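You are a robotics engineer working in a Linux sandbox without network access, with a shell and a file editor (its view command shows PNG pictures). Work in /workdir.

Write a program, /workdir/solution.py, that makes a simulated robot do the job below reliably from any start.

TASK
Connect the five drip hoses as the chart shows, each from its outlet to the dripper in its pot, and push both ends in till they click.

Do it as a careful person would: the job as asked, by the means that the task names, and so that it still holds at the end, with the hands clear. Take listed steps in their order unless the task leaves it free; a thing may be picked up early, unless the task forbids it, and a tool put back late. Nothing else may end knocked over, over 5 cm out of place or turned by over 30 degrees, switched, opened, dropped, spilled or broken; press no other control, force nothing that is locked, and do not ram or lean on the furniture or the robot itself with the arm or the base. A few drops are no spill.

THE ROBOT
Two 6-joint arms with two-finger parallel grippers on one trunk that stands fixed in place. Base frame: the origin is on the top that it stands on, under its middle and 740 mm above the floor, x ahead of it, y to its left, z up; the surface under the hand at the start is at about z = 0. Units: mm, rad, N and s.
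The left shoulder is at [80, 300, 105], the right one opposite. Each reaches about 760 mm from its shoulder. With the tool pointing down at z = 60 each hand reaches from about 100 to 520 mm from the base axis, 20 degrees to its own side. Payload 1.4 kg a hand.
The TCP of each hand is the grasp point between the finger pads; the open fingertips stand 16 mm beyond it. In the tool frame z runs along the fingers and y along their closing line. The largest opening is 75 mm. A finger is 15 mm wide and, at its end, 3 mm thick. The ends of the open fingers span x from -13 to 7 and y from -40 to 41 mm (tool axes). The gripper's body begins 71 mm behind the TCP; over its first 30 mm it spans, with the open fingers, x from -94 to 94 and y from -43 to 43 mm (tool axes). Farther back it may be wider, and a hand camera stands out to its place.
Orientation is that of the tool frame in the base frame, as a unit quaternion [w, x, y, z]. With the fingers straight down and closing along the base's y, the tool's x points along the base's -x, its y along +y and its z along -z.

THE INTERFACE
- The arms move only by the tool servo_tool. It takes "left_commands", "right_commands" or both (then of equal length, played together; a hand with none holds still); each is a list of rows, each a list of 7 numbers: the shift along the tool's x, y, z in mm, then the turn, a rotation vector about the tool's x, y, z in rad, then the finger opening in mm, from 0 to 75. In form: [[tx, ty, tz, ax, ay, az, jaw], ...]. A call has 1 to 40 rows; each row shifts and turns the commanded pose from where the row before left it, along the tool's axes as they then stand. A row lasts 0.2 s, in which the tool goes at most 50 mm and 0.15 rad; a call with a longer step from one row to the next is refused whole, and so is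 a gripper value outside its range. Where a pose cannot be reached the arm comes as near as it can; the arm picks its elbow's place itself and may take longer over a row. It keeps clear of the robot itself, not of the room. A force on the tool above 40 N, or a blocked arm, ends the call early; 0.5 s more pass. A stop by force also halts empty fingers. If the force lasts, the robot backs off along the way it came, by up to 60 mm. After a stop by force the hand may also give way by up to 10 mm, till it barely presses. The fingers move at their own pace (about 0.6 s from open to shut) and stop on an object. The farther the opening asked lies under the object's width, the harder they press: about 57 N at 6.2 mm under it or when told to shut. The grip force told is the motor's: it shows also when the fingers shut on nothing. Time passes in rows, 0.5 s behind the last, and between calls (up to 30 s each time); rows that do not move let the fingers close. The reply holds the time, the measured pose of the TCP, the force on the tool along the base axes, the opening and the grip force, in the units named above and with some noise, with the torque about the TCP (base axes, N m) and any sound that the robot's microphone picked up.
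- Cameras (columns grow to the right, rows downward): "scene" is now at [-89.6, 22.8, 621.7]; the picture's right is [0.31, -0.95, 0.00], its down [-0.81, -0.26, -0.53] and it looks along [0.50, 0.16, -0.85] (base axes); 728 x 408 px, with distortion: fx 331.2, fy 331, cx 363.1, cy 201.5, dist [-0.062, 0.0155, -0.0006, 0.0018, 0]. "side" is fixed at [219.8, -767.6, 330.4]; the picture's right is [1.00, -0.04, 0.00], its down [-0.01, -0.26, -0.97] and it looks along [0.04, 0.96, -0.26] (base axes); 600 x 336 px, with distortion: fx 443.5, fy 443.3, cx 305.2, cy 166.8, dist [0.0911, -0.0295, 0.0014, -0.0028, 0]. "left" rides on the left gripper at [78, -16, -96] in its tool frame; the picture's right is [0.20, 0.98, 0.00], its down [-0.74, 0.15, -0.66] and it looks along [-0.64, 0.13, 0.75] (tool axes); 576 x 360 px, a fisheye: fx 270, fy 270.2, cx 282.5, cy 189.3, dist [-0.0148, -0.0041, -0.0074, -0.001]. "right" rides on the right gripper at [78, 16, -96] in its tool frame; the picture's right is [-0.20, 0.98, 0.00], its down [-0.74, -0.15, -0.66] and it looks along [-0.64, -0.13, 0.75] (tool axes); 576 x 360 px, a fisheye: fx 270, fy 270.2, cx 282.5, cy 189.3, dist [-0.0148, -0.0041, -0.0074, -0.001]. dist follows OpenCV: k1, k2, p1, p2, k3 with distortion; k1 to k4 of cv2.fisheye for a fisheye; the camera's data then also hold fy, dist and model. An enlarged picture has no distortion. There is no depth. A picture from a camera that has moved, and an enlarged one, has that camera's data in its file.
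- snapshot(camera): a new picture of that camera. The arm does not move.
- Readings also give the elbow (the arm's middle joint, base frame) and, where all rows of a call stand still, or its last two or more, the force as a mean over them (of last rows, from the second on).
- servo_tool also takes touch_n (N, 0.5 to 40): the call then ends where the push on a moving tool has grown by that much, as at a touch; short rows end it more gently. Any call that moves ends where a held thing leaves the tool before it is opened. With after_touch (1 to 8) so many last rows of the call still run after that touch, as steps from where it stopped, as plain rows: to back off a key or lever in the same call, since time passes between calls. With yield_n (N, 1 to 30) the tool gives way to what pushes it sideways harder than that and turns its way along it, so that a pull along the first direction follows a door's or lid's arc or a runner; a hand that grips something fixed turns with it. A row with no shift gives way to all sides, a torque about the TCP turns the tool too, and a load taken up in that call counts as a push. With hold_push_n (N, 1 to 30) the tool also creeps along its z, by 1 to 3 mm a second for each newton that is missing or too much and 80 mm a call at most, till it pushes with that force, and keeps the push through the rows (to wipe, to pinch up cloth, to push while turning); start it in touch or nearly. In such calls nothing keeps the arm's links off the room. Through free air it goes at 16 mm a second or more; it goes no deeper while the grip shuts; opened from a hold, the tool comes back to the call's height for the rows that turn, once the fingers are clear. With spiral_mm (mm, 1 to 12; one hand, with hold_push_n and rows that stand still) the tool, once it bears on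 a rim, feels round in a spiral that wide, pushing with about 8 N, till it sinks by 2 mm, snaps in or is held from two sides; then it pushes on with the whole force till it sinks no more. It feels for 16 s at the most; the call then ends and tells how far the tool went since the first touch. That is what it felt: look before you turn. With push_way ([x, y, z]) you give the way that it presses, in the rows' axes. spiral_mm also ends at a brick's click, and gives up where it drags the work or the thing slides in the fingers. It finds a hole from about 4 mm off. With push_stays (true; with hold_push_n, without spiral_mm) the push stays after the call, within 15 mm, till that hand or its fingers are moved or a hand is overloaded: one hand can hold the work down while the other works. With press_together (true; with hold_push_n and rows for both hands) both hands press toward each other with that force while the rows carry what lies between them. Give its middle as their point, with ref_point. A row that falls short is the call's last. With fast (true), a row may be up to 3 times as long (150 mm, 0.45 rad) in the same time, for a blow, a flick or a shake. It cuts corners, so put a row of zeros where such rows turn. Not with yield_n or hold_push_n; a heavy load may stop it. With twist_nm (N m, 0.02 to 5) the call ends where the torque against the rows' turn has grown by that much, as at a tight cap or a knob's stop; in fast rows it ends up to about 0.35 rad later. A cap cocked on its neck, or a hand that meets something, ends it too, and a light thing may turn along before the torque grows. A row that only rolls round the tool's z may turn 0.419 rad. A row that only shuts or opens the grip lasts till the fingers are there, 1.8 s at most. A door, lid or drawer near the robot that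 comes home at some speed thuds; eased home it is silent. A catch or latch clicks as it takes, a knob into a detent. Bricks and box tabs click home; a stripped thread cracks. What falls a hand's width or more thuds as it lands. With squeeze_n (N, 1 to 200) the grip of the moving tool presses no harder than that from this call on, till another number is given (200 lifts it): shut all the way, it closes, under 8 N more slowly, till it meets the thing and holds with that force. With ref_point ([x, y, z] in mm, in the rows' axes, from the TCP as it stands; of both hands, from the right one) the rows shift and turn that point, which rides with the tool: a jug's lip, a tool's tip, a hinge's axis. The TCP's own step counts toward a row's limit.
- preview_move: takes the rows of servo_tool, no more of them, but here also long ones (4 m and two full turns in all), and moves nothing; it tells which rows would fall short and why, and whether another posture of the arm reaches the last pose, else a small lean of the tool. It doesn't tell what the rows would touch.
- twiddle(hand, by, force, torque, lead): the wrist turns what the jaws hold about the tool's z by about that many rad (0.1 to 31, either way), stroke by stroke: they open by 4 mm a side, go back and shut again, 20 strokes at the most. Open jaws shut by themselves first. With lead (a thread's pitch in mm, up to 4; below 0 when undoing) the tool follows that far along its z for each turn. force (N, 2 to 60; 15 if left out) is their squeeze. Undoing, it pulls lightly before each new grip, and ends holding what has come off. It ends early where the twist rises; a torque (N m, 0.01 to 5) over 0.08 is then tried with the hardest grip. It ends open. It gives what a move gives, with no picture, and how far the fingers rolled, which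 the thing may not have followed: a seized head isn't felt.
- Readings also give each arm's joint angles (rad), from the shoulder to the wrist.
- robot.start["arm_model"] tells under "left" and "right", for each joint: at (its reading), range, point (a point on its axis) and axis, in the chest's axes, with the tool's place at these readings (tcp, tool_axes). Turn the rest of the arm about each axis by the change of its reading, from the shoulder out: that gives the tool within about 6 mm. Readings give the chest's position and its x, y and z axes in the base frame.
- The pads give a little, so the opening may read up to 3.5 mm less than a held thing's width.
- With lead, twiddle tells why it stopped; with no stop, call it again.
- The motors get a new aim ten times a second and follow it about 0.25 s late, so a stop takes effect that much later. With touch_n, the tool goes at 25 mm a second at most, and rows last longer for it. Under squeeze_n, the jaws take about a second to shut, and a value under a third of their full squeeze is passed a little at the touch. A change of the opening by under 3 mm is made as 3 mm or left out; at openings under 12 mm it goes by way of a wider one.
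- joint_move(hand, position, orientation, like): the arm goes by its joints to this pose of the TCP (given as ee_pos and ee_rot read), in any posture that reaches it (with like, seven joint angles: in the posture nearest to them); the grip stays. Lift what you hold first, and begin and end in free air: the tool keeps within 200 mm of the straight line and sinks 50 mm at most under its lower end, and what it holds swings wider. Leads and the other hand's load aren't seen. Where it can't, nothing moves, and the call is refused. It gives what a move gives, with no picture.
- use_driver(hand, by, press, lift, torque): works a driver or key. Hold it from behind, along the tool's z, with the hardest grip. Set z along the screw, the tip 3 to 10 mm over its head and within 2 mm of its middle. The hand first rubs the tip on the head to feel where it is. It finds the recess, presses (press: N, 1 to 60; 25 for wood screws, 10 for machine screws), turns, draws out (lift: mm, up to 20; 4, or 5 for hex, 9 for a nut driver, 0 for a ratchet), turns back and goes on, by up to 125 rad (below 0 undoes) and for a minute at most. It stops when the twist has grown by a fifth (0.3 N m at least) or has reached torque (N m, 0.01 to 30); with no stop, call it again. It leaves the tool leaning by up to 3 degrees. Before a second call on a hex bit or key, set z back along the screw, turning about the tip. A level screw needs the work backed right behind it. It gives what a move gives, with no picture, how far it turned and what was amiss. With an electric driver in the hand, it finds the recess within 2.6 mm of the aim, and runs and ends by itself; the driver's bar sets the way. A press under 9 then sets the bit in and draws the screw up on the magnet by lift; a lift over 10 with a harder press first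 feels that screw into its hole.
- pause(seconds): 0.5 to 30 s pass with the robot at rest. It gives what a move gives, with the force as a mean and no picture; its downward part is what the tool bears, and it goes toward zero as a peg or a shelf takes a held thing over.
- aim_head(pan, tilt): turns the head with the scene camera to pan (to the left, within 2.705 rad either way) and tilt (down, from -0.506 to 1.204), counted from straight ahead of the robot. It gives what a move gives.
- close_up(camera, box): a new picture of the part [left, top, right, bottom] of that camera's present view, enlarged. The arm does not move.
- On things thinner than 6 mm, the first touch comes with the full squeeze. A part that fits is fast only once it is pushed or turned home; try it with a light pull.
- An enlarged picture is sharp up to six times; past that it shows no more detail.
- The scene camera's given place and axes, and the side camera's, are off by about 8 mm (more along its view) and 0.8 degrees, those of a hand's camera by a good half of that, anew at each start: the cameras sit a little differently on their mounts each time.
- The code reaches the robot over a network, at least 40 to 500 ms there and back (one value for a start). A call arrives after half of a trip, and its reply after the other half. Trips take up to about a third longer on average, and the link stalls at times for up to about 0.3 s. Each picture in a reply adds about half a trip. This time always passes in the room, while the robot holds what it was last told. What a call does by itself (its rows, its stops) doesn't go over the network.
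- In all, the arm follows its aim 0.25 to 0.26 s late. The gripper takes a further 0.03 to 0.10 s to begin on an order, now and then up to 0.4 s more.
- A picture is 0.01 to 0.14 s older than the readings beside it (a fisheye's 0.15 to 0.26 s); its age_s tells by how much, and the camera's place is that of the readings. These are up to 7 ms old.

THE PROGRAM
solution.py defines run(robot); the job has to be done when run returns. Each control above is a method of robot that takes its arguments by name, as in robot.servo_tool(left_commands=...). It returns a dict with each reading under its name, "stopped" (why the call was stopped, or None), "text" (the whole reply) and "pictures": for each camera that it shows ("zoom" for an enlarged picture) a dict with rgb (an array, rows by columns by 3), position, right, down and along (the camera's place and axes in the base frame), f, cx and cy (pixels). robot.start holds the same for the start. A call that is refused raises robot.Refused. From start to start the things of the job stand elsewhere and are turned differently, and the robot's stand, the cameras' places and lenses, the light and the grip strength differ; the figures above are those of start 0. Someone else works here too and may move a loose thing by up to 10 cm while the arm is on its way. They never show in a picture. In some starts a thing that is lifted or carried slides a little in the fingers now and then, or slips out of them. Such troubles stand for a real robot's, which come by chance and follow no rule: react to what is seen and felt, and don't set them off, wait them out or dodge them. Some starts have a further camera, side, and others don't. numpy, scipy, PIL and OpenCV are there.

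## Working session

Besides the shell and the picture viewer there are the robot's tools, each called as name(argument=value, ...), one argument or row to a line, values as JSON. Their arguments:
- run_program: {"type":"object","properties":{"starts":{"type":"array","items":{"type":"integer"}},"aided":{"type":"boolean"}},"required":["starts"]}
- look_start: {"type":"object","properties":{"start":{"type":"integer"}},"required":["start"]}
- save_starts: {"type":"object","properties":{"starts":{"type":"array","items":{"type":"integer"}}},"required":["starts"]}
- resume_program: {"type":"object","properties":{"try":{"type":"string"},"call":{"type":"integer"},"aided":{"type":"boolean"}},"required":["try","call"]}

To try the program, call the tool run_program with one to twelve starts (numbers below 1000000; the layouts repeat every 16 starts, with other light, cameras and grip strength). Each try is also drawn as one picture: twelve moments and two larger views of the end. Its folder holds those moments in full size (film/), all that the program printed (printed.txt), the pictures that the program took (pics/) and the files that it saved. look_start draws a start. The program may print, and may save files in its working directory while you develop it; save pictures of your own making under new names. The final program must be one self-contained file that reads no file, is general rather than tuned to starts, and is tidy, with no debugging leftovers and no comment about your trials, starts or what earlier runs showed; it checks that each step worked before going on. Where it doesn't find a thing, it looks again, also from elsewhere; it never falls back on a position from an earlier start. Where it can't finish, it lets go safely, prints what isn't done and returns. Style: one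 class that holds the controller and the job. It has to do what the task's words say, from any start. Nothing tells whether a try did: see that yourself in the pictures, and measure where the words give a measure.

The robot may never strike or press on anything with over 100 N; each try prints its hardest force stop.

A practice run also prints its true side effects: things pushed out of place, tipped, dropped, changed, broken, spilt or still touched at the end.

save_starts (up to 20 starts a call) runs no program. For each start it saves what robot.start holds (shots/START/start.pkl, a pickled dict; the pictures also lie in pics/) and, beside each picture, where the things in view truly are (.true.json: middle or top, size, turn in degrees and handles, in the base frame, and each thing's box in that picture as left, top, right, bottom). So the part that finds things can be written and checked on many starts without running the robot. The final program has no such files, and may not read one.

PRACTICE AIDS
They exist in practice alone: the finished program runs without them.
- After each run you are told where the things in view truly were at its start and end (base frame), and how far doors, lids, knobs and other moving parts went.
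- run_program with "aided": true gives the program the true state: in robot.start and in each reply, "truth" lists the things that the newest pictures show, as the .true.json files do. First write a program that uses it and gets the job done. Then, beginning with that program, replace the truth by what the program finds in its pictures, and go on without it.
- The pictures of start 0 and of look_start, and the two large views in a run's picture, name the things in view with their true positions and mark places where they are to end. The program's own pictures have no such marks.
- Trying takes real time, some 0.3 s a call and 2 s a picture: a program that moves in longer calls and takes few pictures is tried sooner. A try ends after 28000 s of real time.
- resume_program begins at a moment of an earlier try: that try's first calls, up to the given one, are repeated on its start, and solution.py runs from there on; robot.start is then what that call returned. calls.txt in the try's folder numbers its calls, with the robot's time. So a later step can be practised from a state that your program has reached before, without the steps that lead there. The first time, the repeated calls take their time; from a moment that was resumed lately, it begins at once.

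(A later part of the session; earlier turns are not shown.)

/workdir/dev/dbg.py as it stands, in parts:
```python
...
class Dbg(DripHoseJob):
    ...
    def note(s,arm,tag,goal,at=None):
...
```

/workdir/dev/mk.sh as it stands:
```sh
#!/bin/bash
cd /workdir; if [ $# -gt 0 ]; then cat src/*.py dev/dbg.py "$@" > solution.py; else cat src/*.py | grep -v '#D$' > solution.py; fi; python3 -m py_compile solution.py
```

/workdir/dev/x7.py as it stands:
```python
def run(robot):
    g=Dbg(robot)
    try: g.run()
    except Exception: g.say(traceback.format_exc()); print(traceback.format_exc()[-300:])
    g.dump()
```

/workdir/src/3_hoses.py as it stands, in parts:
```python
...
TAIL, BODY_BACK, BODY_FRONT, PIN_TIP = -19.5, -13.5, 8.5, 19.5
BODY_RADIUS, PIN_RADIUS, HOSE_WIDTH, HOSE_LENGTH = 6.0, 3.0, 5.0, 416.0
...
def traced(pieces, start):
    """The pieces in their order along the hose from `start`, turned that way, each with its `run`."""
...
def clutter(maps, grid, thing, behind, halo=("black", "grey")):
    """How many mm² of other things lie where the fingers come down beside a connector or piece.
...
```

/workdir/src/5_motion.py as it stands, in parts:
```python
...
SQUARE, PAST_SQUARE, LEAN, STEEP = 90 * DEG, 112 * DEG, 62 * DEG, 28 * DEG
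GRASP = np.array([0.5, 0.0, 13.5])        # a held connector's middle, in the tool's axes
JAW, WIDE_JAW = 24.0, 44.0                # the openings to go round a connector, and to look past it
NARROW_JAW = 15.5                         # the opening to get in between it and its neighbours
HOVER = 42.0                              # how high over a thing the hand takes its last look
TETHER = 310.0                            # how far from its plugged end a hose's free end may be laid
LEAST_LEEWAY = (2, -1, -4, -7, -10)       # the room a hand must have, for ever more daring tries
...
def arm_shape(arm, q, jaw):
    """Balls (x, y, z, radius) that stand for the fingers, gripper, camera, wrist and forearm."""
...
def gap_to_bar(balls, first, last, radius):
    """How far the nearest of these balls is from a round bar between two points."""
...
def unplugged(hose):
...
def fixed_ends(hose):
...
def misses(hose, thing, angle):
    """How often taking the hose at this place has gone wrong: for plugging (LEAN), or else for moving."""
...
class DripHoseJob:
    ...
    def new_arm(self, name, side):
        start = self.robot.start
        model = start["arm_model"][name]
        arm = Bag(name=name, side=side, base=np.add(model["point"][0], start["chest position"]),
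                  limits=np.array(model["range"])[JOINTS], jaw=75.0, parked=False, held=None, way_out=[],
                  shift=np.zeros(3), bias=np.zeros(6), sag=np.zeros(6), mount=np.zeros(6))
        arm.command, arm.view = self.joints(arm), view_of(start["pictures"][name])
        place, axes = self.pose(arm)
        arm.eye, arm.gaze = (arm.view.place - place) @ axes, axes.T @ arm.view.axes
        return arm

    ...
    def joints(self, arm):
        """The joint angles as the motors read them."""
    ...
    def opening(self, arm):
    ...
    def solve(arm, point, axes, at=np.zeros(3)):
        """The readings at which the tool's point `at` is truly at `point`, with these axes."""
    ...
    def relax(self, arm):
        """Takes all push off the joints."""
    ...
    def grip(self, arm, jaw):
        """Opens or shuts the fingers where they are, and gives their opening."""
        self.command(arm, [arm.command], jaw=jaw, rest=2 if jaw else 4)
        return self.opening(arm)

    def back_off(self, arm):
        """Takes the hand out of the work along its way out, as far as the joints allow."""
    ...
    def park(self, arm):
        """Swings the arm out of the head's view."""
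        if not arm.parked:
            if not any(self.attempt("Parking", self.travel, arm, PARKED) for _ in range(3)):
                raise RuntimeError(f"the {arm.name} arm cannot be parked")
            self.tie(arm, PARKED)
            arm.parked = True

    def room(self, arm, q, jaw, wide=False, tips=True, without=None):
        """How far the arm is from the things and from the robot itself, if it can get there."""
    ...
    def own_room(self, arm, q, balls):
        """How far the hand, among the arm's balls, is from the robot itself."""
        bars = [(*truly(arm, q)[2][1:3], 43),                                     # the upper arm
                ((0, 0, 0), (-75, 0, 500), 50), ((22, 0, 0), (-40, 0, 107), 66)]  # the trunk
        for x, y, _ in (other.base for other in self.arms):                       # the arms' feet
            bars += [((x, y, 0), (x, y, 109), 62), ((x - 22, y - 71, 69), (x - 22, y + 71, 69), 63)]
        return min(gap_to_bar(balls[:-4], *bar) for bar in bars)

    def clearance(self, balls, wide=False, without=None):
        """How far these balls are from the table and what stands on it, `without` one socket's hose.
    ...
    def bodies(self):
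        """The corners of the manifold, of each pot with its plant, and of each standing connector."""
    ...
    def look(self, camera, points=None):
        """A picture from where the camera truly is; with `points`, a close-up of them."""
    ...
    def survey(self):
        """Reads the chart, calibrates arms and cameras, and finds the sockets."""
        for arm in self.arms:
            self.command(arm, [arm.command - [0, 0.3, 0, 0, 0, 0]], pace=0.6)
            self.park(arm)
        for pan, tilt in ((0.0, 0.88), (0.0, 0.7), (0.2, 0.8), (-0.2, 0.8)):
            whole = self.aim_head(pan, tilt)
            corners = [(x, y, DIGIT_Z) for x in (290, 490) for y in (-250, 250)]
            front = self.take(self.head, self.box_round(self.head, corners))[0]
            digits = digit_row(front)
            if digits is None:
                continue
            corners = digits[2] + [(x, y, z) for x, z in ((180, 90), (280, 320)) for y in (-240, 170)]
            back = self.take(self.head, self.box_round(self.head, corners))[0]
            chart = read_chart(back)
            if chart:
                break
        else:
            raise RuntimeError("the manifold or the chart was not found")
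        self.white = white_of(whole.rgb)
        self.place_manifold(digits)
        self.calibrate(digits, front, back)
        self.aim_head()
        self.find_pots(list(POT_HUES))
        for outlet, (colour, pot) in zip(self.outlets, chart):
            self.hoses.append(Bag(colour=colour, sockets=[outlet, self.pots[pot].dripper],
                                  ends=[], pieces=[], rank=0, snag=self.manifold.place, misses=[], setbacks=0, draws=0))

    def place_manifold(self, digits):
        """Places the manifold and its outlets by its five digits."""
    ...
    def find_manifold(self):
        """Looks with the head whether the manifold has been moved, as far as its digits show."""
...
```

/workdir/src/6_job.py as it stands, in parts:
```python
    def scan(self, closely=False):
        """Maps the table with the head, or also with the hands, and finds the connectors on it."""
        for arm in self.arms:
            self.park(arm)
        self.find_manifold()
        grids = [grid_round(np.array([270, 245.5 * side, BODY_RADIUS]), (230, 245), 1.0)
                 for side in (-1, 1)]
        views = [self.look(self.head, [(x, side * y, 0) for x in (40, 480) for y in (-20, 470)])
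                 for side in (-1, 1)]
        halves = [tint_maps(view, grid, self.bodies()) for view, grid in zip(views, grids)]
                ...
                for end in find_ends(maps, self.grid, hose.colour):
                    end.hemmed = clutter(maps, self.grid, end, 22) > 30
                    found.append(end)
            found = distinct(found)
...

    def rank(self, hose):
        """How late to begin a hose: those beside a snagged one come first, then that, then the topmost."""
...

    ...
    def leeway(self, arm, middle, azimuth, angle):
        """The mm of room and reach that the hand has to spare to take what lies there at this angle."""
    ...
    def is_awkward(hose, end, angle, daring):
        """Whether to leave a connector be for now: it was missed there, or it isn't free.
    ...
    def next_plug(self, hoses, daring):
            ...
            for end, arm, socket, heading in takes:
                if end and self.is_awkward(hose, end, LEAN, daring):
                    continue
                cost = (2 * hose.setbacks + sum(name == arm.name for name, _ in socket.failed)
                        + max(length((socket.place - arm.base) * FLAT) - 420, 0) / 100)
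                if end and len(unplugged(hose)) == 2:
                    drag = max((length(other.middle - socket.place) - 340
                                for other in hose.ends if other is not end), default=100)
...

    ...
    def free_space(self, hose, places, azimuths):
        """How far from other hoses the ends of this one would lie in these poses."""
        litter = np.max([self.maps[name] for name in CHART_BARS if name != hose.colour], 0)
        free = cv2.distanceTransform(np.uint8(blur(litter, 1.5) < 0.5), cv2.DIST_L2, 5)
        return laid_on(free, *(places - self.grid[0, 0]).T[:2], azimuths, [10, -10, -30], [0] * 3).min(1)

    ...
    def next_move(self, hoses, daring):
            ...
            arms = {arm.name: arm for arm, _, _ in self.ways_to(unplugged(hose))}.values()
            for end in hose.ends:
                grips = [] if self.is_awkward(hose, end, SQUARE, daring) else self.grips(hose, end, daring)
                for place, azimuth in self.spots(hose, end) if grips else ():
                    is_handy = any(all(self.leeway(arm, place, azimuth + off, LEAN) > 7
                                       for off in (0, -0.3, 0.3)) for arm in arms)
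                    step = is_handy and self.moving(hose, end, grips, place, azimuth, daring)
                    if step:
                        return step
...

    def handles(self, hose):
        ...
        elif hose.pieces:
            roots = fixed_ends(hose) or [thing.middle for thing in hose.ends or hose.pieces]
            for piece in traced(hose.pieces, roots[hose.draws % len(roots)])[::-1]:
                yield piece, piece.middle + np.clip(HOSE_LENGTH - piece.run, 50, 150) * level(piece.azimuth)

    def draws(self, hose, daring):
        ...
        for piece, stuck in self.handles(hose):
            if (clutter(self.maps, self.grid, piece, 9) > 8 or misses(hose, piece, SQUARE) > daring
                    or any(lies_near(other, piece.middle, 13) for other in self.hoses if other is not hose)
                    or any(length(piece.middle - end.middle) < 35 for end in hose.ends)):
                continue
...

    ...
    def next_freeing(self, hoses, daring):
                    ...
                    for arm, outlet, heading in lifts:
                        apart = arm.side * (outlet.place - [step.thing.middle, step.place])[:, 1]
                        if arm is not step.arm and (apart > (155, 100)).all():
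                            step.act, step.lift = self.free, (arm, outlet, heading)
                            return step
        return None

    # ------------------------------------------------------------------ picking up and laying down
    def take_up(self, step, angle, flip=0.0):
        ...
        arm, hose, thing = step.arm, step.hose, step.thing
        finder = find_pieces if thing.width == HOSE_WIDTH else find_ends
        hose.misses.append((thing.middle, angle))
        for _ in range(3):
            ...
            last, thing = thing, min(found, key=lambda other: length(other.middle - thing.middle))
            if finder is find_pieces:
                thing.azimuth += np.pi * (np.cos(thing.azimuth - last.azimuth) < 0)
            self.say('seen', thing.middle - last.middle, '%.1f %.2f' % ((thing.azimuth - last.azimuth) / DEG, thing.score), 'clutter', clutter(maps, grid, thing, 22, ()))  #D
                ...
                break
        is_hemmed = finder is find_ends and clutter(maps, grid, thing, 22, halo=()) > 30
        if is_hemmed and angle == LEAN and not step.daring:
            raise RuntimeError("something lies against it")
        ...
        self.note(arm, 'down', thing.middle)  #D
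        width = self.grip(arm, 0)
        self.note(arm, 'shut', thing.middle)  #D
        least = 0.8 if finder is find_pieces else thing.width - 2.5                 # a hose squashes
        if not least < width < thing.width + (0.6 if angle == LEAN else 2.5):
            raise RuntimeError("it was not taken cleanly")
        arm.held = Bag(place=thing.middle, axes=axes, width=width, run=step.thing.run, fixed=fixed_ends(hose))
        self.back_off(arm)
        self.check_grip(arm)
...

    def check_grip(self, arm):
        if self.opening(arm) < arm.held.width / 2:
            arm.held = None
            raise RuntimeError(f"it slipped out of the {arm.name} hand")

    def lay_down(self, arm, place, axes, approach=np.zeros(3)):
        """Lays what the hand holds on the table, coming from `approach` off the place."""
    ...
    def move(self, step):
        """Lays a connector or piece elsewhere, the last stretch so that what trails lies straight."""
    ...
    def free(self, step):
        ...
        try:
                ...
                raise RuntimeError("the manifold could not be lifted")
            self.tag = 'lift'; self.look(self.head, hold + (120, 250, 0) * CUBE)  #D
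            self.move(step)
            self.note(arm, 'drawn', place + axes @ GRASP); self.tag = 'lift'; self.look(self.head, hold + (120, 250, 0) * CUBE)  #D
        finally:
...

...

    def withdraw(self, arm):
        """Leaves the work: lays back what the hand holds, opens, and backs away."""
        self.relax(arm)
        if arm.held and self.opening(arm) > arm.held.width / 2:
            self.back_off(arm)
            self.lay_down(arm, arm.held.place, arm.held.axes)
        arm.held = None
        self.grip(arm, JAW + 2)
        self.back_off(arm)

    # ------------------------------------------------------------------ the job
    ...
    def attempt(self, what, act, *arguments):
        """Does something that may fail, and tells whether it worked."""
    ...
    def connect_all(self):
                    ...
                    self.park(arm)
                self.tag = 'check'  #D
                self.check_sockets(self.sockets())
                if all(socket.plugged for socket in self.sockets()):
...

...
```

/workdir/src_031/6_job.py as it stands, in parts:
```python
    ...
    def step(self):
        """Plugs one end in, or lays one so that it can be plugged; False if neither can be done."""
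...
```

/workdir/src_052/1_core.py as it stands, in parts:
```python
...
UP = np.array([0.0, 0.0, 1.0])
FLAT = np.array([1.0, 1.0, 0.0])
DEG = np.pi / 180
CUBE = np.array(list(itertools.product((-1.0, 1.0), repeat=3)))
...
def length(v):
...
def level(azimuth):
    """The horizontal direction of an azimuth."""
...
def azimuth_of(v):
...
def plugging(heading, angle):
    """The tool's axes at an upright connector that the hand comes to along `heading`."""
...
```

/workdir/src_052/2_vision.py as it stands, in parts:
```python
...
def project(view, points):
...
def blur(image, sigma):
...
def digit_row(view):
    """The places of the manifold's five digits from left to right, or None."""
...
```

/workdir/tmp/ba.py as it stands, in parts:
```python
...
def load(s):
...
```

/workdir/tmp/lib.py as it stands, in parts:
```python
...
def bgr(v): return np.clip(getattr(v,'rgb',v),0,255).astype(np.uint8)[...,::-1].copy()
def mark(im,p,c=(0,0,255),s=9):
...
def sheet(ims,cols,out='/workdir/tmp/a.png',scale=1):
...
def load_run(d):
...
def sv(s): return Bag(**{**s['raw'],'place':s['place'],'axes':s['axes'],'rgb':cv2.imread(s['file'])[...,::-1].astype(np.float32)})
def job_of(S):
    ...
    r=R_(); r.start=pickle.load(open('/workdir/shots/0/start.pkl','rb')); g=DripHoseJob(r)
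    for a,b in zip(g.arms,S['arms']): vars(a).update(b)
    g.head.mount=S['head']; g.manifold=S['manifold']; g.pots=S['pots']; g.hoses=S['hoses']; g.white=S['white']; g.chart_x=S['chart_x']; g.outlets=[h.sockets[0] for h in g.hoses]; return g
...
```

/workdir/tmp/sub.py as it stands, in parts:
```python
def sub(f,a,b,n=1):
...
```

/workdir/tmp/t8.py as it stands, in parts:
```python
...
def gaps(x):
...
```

View /workdir/tmp/a.png

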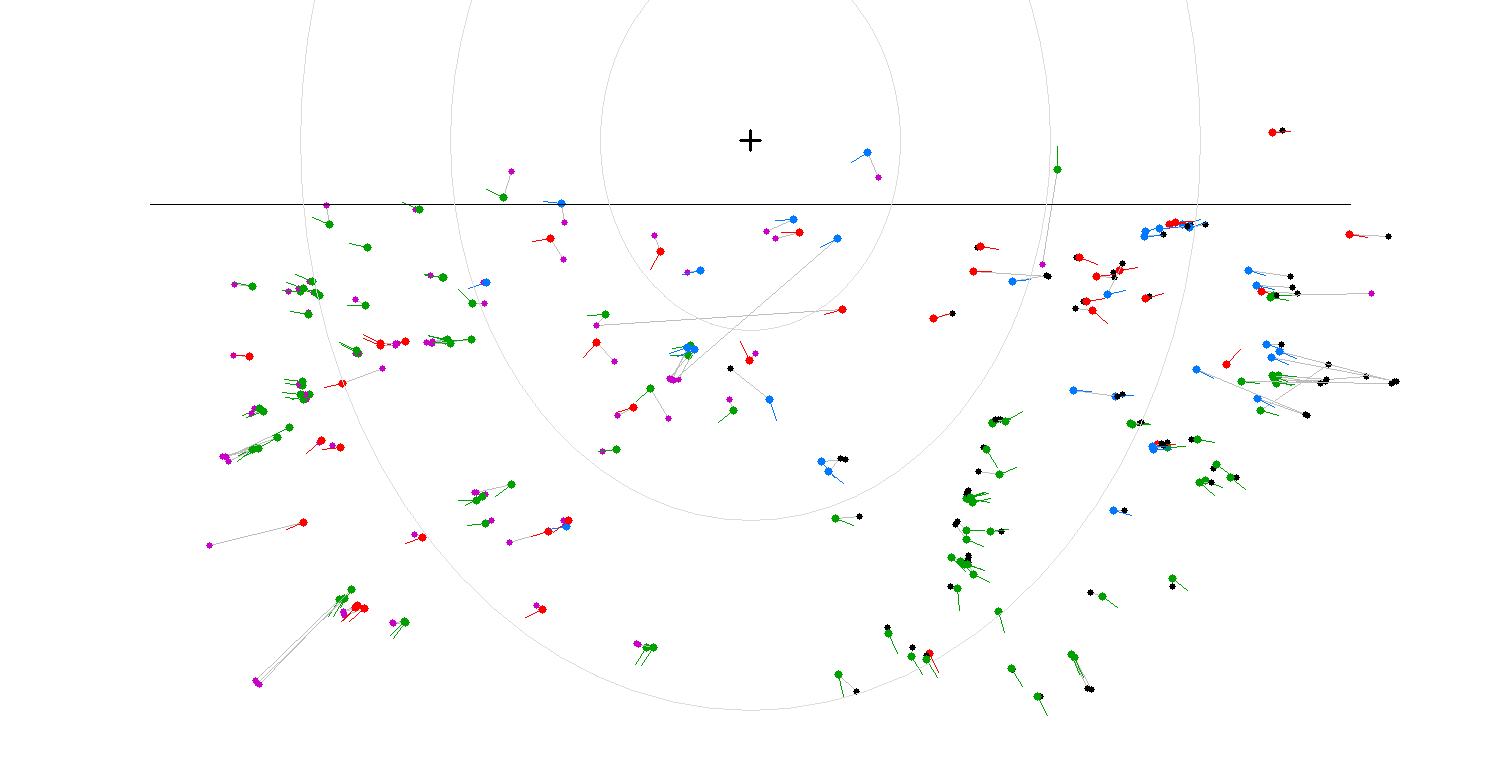

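```bash
cd /workdir; grep -l "lifting" runs/*/log.txt; cat > tmp/t19.py <<'E'
exec(open('/workdir/tmp/lib.py').read())
import re
for r in sorted(glob.glob('/workdir/runs/05*')):
    if not os.path.exists(r+'/log.txt'): continue
    T=open(r+'/log.txt').read()
    if 'lifting' not in T: continue
    S=pickle.load(open(r+'/state.pkl','rb')); g=job_of(S)
    sh=S['shots']
    for i,s in enumerate(sh):
        if s['tag']=='again' and i+2<len(sh) and sh[i+1]['tag']=='lift':
            a=[x for x in g.arms if x.name==s['cam']][0]; p=sh[i+2]
            if p['tag']!='pick': continue
            b=[x for x in g.arms if x.name==p['cam']][0]
            pl,ax=s['tool']; h=azimuth_of(ax[:,2]); gp=pl+ax@GRASP+45*level(h)-(PIN_TIP+28-8)*UP
            A=arm_shape(a,g.solve(a,gp,ax,GRASP),18)
            pl,ax=p['tool']; 
            out=[]
            for dz,j in((0,44),(-HOVER,24)):
                B=arm_shape(b,g.solve(b,pl+dz*UP,ax),j)
                D=length(A[:,None,:3]-B[None,:,:3])-A[:,None,3]-B[None,:,3]; out.append((round(D.min()),np.unravel_index(D.argmin(),D.shape)))
            print(os.path.basename(r),s['n'],a.name,gp,round(h/DEG),pl,round(azimuth_of(ax[:,0])/DEG),out,len(A))
E
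python3 tmp/t19.py
```

```text
runs/050_start194/log.txt
runs/051_start209/log.txt
runs/051_start210/log.txt
runs/052_start226/log.txt
runs/054_start242/log.txt
runs/055_start257/log.txt
runs/055_start258/log.txt
050_start194 11 left [325.38  31.31  52.87] -10 [ 314.21 -132.35   61.36] 95 [(22, (np.int64(33), np.int64(39))), (24, (np.int64(33), np.int64(39)))] 49
051_start209 65 left [424.28  85.39  52.28] -10 [ 376.79 -113.75   59.45] -85 [(16, (np.int64(44), np.int64(44))), (22, (np.int64(30), np.int64(44)))] 49
051_start210 65 left [322.38  30.27  52.74] -10 [ 312.87 -131.15   60.64] 95 [(20, (np.int64(33), np.int64(39))), (23, (np.int64(33), np.int64(39)))] 49
052_start226 63 left [318.87  82.82  51.42] -10 [ 311.17 -121.24   60.46] 95 [(58, (np.int64(30), np.int64(39))), (62, (np.int64(33), np.int64(39)))] 49
054_start242 382 left [317.56  82.18  51.36] -30 [ 310.33 -104.02   60.55] 100 [(28, (np.int64(30), np.int64(39))), (44, (np.int64(14), np.int64(39)))] 49
054_start242 580 left [320.45  79.14  49.32] -30 [ 281.48 -110.6    61.58] -20 [(29, (np.int64(44), np.int64(44))), (30, (np.int64(30), np.int64(44)))] 49
055_start257 143 left [420.07  89.27  52.69] -10 [358.24 -71.66  64.72] -65 [(-16, (np.int64(43), np.int64(44))), (-2, (np.int64(41), np.int64(44)))] 49
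055_start258 136 left [323.04  84.74  52.7 ] -10 [ 317.41 -119.2    63.06] -85 [(76, (np.int64(44), np.int64(44))), (87, (np.int64(44), np.int64(44)))] 49
```

```bash
cd /workdir; cp -r src src_055; cat tmp/sub.py; head -20 src/1_core.py; cat > tmp/e1.py <<'E'
exec(open('/workdir/tmp/sub.py').read())
sub(M,'''jaw=75.0, parked=False, held=None, way_out=[],
''','''jaw=75.0, parked=False, held=None, way_out=[],
                  stay=None,                           # its shape while it stays to hold the manifold
''')
sub(M,'''        return min(gap_to_bar(balls[:-4], *bar) for bar in bars)
''','''        gaps = [gap_to_bar(balls[:-4], *bar) for bar in bars]
        for stay in (other.stay for other in self.arms if other is not arm and other.stay is not None):
            gaps.append((length(balls[:, None, :3] - stay[:, :3]) - balls[:, 3:] - stay[:, 3]).min() - 20)
        return min(gaps)
''')
sub(M,'''            arm.parked = True

''','''            arm.parked, arm.stay = True, None

''')
sub(M,'rest=2 if jaw else 4','rest=2 if jaw > PINCH else 4')
sub(M,'''HOVER = 42.0 ''','''PINCH = 2.0                               # the opening that holds a hose without crushing it
HOVER = 42.0 ''')
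sub(J,'''                    end.hemmed = clutter(maps, self.grid, end, 22) > 30
''','''                    end.hemmed = clutter(maps, self.grid, end, 22) > 30 or self.is_walled(end)
                    end.free = not end.hemmed and bool(self.grips(hose, end, 0))
''')
sub(J,'''    def rank(self, hose):''','''    def is_walled(self, thing):
        """Whether a finger beside this connector or piece would come down on the manifold or a pot."""
        ahead = level(thing.azimuth)
        beside = np.cross(UP, ahead) * (thing.width / 2 + 11)
        balls = [(*thing.middle + along * ahead + side * beside, 0) for along in (-9, 9) for side in (-1, 1)]
        return self.clearance(np.array(balls)) < 0

    def rank(self, hose):''')
sub(J,'''                if end and self.is_awkward(hose, end, LEAN, daring):
                    continue
''','''                is_first = end and len(unplugged(hose)) == 2
                if end and self.is_awkward(hose, end, LEAN, daring):
                    continue
                if is_first and not (daring or hose.draws > 2 or any(
                        other.free for other in hose.ends if other is not end)):
                    continue                           # the other end is easier to get out beforehand
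''')
sub(J,'''                if end and len(unplugged(hose)) == 2:
                    drag''','''                if is_first:
                    drag''')
sub(J,'''        free = cv2.distanceTransform(np.uint8(blur(litter, 1.5) < 0.5), cv2.DIST_L2, 5)
''','''        bare = np.uint8(blur(litter, 1.5) < 0.5)
        for corners in self.bodies():
            cv2.fillConvexPoly(bare, cv2.convexHull(np.int32((corners - self.grid[0, 0])[:, [1, 0]])), 0)
        free = cv2.distanceTransform(bare, cv2.DIST_L2, 5)
''')
sub(J,'How far from other hoses the ends','How far from all else the ends')
sub(J,'''            for end in hose.ends:
                grips = [] if self.is_awkward(hose, end, SQUARE, daring) else self.grips(hose, end, daring)
                for place''','''            for end in hose.ends:
                is_ready = not self.is_awkward(hose, end, LEAN, daring) and any(
                    self.leeway(arm, end.middle, end.azimuth, LEAN) > LEAST_LEEWAY[daring] for arm in arms)
                if is_ready or self.is_awkward(hose, end, SQUARE, daring):
                    continue
                grips = self.grips(hose, end, daring)
                for place''')
sub(J,'''            roots = fixed_ends(hose) or [thing.middle for thing in hose.ends or hose.pieces]
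            for piece in traced(hose.pieces, roots[hose.draws % len(roots)])[::-1]:
''','''            free = [end for end in hose.ends if end.free]
            roots = fixed_ends(hose) or [thing.middle for thing in free or hose.ends or hose.pieces]
            lying = [piece for piece in hose.pieces
                     if not fixed_ends(hose) or (piece.middle - self.manifold.place) @ self.manifold.axes[:, 1] < -35]
            for piece in traced(lying, roots[hose.draws % len(roots)])[::-1]:
''')
sub(J,'''misses(hose, piece, SQUARE) > daring
''','''misses(hose, piece, SQUARE) > daring
                    or self.is_walled(piece)
''')
sub(J,'''                        apart = arm.side * (outlet.place - [step.thing.middle, step.place])[:, 1]
                        if arm is not step.arm and (apart > (155, 100)).all():
                            step.act, step.lift = self.free, (arm, outlet, heading)
                            return step
        return None
''','''                        if arm is not step.arm and self.fits_beside(step, arm, outlet, heading):
                            step.act, step.lift = self.free, (arm, outlet, heading)
                            return step
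        return None

    def fits_beside(self, step, arm, outlet, heading):
        """Whether there is room for the step while the other arm holds this outlet."""
        arm.stay = arm_shape(arm, self.solve(arm, outlet.place, plugging(heading, STEEP), GRASP), JAW)
        spare = min(self.leeway(step.arm, place, azimuth + step.flip, step.angle)
                    for place, azimuth in ((step.thing.middle, step.thing.azimuth), (step.place, step.azimuth)))
        arm.stay = None
        return spare > LEAST_LEEWAY[step.daring]
''')
sub(J,'''        finder = find_pieces if thing.width == HOSE_WIDTH else find_ends
''','''        is_piece = thing.width == HOSE_WIDTH
        finder, shut = (find_pieces, PINCH) if is_piece else (find_ends, 0.0)
''')
sub(J,'''            if finder is find_pieces:
''','''            if is_piece:
''')
sub(J,'''        is_hemmed = finder is find_ends and clutter(maps, grid, thing, 22, halo=()) > 30
''','''        is_hemmed = is_piece or clutter(maps, grid, thing, 22, halo=()) > 30 or self.is_walled(thing)
''')
sub(J,'''        width = self.grip(arm, 0)
        self.note(arm, 'shut', thing.middle)  #D
        least = 0.8 if finder is find_pieces else thing.width - 2.5                 # a hose squashes
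        if not least < width < thing.width + (0.6 if angle == LEAN else 2.5):
            raise RuntimeError("it was not taken cleanly")
        arm.held = Bag(place=thing.middle, axes=axes, width=width, run=step.thing.run, fixed=fixed_ends(hose))
''','''        width = self.grip(arm, shut)
        self.note(arm, 'shut %s' % self.reply[arm.name + '_grasp_force'], thing.middle)  #D
        if not -2.5 < width - thing.width < (0.6 if angle == LEAN else 2.5):
            raise RuntimeError("it was not taken cleanly")
        arm.held = Bag(place=thing.middle, axes=axes, least=shut + (width - shut) / 3,
                       run=step.thing.run, fixed=fixed_ends(hose))
''')
sub(J,'''        if self.opening(arm) < arm.held.width / 2:
''','''        if self.opening(arm) < arm.held.least:
''')
sub(J,'''            self.tag = 'lift'; self.look(self.head, hold + (120, 250, 0) * CUBE)  #D
            self.move(step)''','''            self.tag = 'lift'; self.look(self.head, hold + (120, 250, 0) * CUBE)  #D
            arm.stay = arm_shape(arm, self.joints(arm), JAW)
            self.move(step)''')
sub(J,'''    def withdraw(self, arm):
        """Leaves the work: lays back what the hand holds, opens, and backs away."""
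        self.relax(arm)
        if arm.held and self.opening(arm) > arm.held.width / 2:
            self.back_off(arm)
            self.lay_down(arm, arm.held.place, arm.held.axes)
        arm.held = None
        self.grip(arm, JAW + 2)
        self.back_off(arm)
''','''    def lay_back(self, arm):
        self.back_off(arm)
        self.lay_down(arm, arm.held.place, arm.held.axes)

    def withdraw(self, arm):
        """Leaves the work: lays back what the hand holds, opens, backs away and parks."""
        self.relax(arm)
        if arm.held and self.opening(arm) > arm.held.least:
            any(self.attempt("Laying back", self.lay_back, arm) for _ in range(2))
        arm.held = None
        self.grip(arm, JAW + 2)
        self.back_off(arm)
        self.park(arm)

    def clear_away(self):
        """Withdraws both arms, one that stays at the manifold last; tells whether they are parked."""
        for arm in 3 * sorted(self.arms, key=lambda arm: arm.stay is not None):
            if not arm.parked:
                self.attempt("Backing away", self.withdraw, arm)
        return all(arm.parked for arm in self.arms)
''')
sub(J,'''                for arm in self.arms:
                    self.park(arm)
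                self.tag = 'check'  #D
''','''                self.tag = 'check'  #D
''')
sub(J,'''            for arm in self.arms:
                if not (arm.parked or any(self.attempt("Backing away", self.withdraw, arm) for _ in range(3))):
                    return
''','''            if not self.clear_away():
                return
''')
sub(J,'''        for arm in self.arms:
            if not arm.parked:
                self.attempt("Letting go", self.withdraw, arm)
                self.attempt("Parking", self.park, arm)
''','''        self.clear_away()
''')
sub(J,'''        for arm in self.arms:
            self.park(arm)
        self.find_manifold()
''','''        self.find_manifold()
''')
E
python3 tmp/e1.py; sed -i "s/for a,b in zip(g.arms,S\['arms'\]): vars(a).update(b)/for a,b in zip(g.arms,S['arms']): vars(a).update(b); a.stay=None; a.held=None/" tmp/lib.py; python3 tmp/t17.py 055_start256 -2 white; python3 tmp/t10.py 055_start258,055_start257,055_start256,055_start264,055_start266,055_start268 1
```

```text
def sub(f,a,b,n=1):
    s=open(f).read(); assert s.count(a)>=1,(f,a); assert n==0 or s.count(a)==n,(s.count(a),a); open(f,'w').write(s.replace(a,b))
C='/workdir/src/1_core.py'; V='/workdir/src/2_vision.py'; M='/workdir/src/5_motion.py'; J='/workdir/src/6_job.py'; H='/workdir/src/3_hoses.py'; O='/workdir/src/4_outlines.py'
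"""Connects five drip hoses, each from its outlet on the manifold to the dripper in its pot.

The chart is read with the head camera, and the arms and cameras are calibrated on the manifold's
digits and the chart's icons.  Each hose end is then picked up with a leaning hand, set upright
into its socket under the hand camera, gripped again from above and pushed till it clicks.
Lengths are in mm and angles in rad; places are in the base frame unless a name says otherwise.
"""
import itertools
from types import SimpleNamespace as Bag

import cv2
import numpy as np
from scipy.optimize import least_squares
from scipy.sparse import diags
from scipy.sparse.csgraph import dijkstra
from scipy.spatial.transform import Rotation

UP = np.array([0.0, 0.0, 1.0])
FLAT = np.array([1.0, 1.0, 0.0])
DEG = np.pi / 180
[] 2 1.6 None []
[156.52 318.78] az 130 run 360 sc 0.58 clut 20.0 [('left', -3)]
[165.08 309.26] az 125 run 347 sc 0.77 clut 2.0 [('left', 4)]
[172.08 299.26] az 125 run 335 sc 0.93 clut 0.0 [('left', 0)]
[181.01 288.35] az 130 run 321 sc 0.97 clut 0.0 [('left', -9)]
[190.93 277.43] az 135 run 306 sc 0.95 clut 0.0 []
[201.14 269.13] az 145 run 293 sc 0.82 clut 0.0 []
[220.27 258.09] az 155 run 271 sc 0.93 clut 0.0 [('left', 2)]
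[240.56 248.7 ] az 155 run 249 sc 0.92 clut 0.0 [('left', 23)]
[261.52 240.42] az 165 run 226 sc 0.95 clut 0.0 [('left', 16), ('left', 9)]
[280.17 235.13] az 165 run 207 sc 0.97 clut 0.0 [('left', 25), ('left', -4)]
[296.68 230.37] az 160 run 189 sc 0.98 clut 0.0 [('left', 18), ('left', -2)]
[310.46 226.12] az 170 run 175 sc 0.93 clut 0.0 [('left', 12), ('left', 0)]
[330.12 223.81] az 175 run 155 sc 0.99 clut 0.0 [('left', 5)]
[165.08 309.26   6.  ] [190.  189.5   6. ]
055_start258 [('green', -2000, 2, False), ('black', -1000, 2, True), ('white', 19, 2, False), ('brown', 0, 2, False), ('grey', 0, 2, False)] 3.0s ('green', 'right', 'plug', 'PLUG', 'outlet 1', array([ 287.7, -284.2,    6. ]), 40)
055_start257 [('green', 0, 2, False), ('black', -1000, 2, True), ('white', 0, 2, False), ('brown', -1994, 2, False), ('grey', 0, 2, False)] 2.6s ('brown', 'right', 'plug', 'PLUG', 'outlet 4', array([ 350. , -300.2,    6. ]), 10)
055_start256 [('green', 0, 2, False), ('black', 0, 2, False), ('white', 18, 1, False), ('brown', 0, 2, False), ('grey', 15, 2, False)] 3.3s ('green', 'left', 'plug', 'PLUG', 'outlet 1', array([208. , 356.5,   6. ]), -10)
055_start264 [('green', 35, 2, False), ('black', 0, 2, False), ('white', 0, 2, False), ('brown', 0, 2, False), ('grey', 2, 2, False)] 3.3s ('white', 'left', 'plug', 'PLUG', 'outlet 3', array([202.7, 327.2,   6. ]), -10)
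055_start266 [('green', 0, 2, False), ('black', 0, 2, False), ('white', 0, 1, False), ('brown', 0, 2, False), ('grey', 26, 2, False)] 3.1s ('brown', 'right', 'plug', 'PLUG', 'outlet 4', array([ 193. , -174.2,    6. ]), 10)
055_start268 [('green', 0, 2, False), ('black', 0, 2, False), ('white', 0, 2, False), ('brown', 0, 2, False), ('grey', 2, 1, False)] 3.2s ('brown', 'right', 'plug', 'PLUG', 'outlet 4', array([ 282.7, -129.1,    6. ]), 10)
```

```bash
cd /workdir; cat > tmp/t20.py <<'E'
exec(open('/workdir/tmp/lib.py').read())
r='/workdir/runs/055_start258'; S=load_run(r); g=job_of(S)
L=[s for s in S['shots'] if s['tag']=='table' and s['zoom']]
g.place_manifold(digit_row(sv(L[0]))); print(g.manifold.place,g.manifold.axes[:,0])
print([t for t in S['shots'][5]['truth'] if 'manifold' in t['name']])
for p in ([276,165,6],[277.3,150.5,6],[279.6,151.8,6],[284,107,6]): print((np.array(p)-g.manifold.place)@g.manifold.axes)
ims=[]
for s in [s for s in S['shots'] if s['tag']=='pick'][1:3]+[L[2]]:
    v=sv(s); im=bgr(v)
    mark(im,project(v,g.manifold.place+np.array([(a,-34,0) for a in range(-140,141,20)])@g.manifold.axes.T),s=4)
    ims.append(im if s['cam']=='scene' else cv2.resize(im[::-1,::-1][60:300,100:480].copy(),None,fx=2,fy=2))
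sheet(ims,2)
E
python3 tmp/t20.py
```

```text
[323.17  84.52   0.  ] [ 0.03 -1.    0.  ]
[{'name': 'drip manifold', 'centre': [318.0, 71.0, 25.0], 'size': [300.0, 52.0, 44.0], 'yaw': -89.0, 'tilt': 2, 'foot_top_z': [0.0, 49.0]}]
[-81.94 -44.58   6.  ]
[-67.41 -43.74   6.  ]
[-68.63 -41.4    6.  ]
[-23.71 -38.43   6.  ]
```

View /workdir/tmp/a.png

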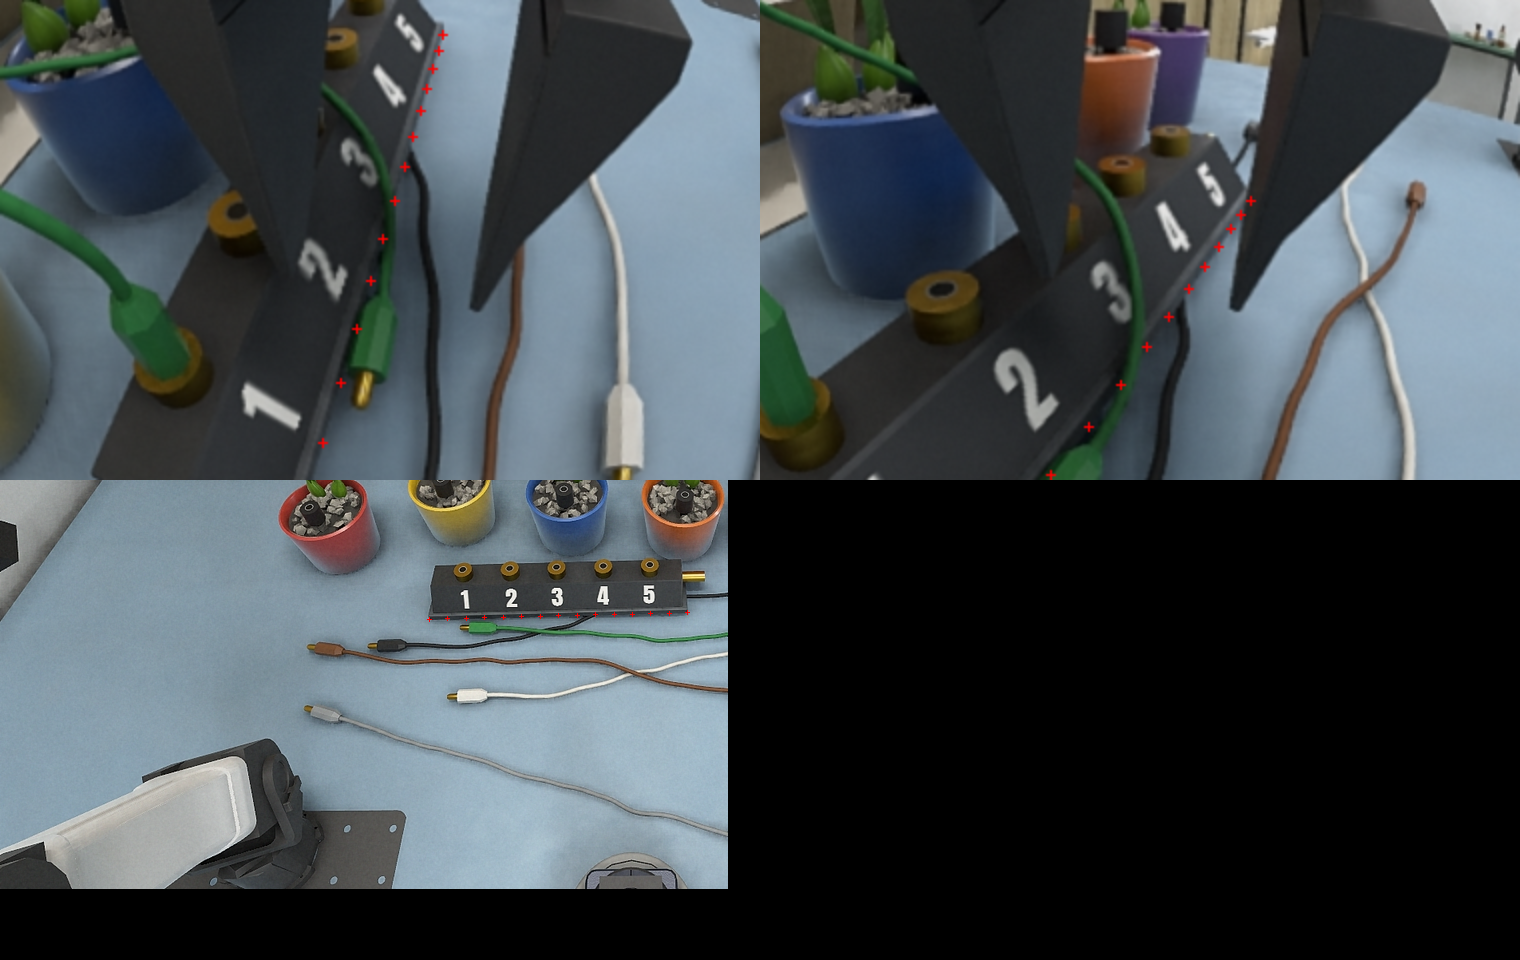

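```bash
cd /workdir; grep -n "DIGIT_Z\b.*=\|DIGIT_AHEAD.*=" src/[1-4]*.py | head; cat > tmp/e1.py <<'E'
exec(open('/workdir/tmp/sub.py').read())
sub(J,'''        ahead = level(thing.azimuth)
        beside = np.cross(UP, ahead) * (thing.width / 2 + 11)
        balls = [(*thing.middle + along * ahead + side * beside, 0) for along in (-9, 9) for side in (-1, 1)]
''','''        place, ahead = thing.middle * FLAT + UP, level(thing.azimuth)
        beside = np.cross(UP, ahead) * (thing.width / 2 + 12)
        balls = [(*place + along * ahead + side * beside, 0) for along in (-9, 9) for side in (-1, 1)]
''')
E
python3 tmp/e1.py; python3 tmp/t10.py 055_start258 1
```

```text
src/2_vision.py:6:DIGIT_PITCH, DIGIT_Z, DIGIT_AHEAD = 49.5, 18.0, 21.0     # on the slope before the outlets
055_start258 [('green', -2000, 2, False), ('black', -1000, 2, True), ('white', 19, 2, False), ('brown', 0, 2, False), ('grey', 0, 2, False)] 3.0s ('green', 'left', 'move', 'MOVE', array([267.32, 103.21,   6.  ]), 5.0, 0, array([130. ,   9.5,   6. ]), 45)
```

```bash
cd /workdir; dev/mk.sh dev/x7.py
```

```text
(no output)
```

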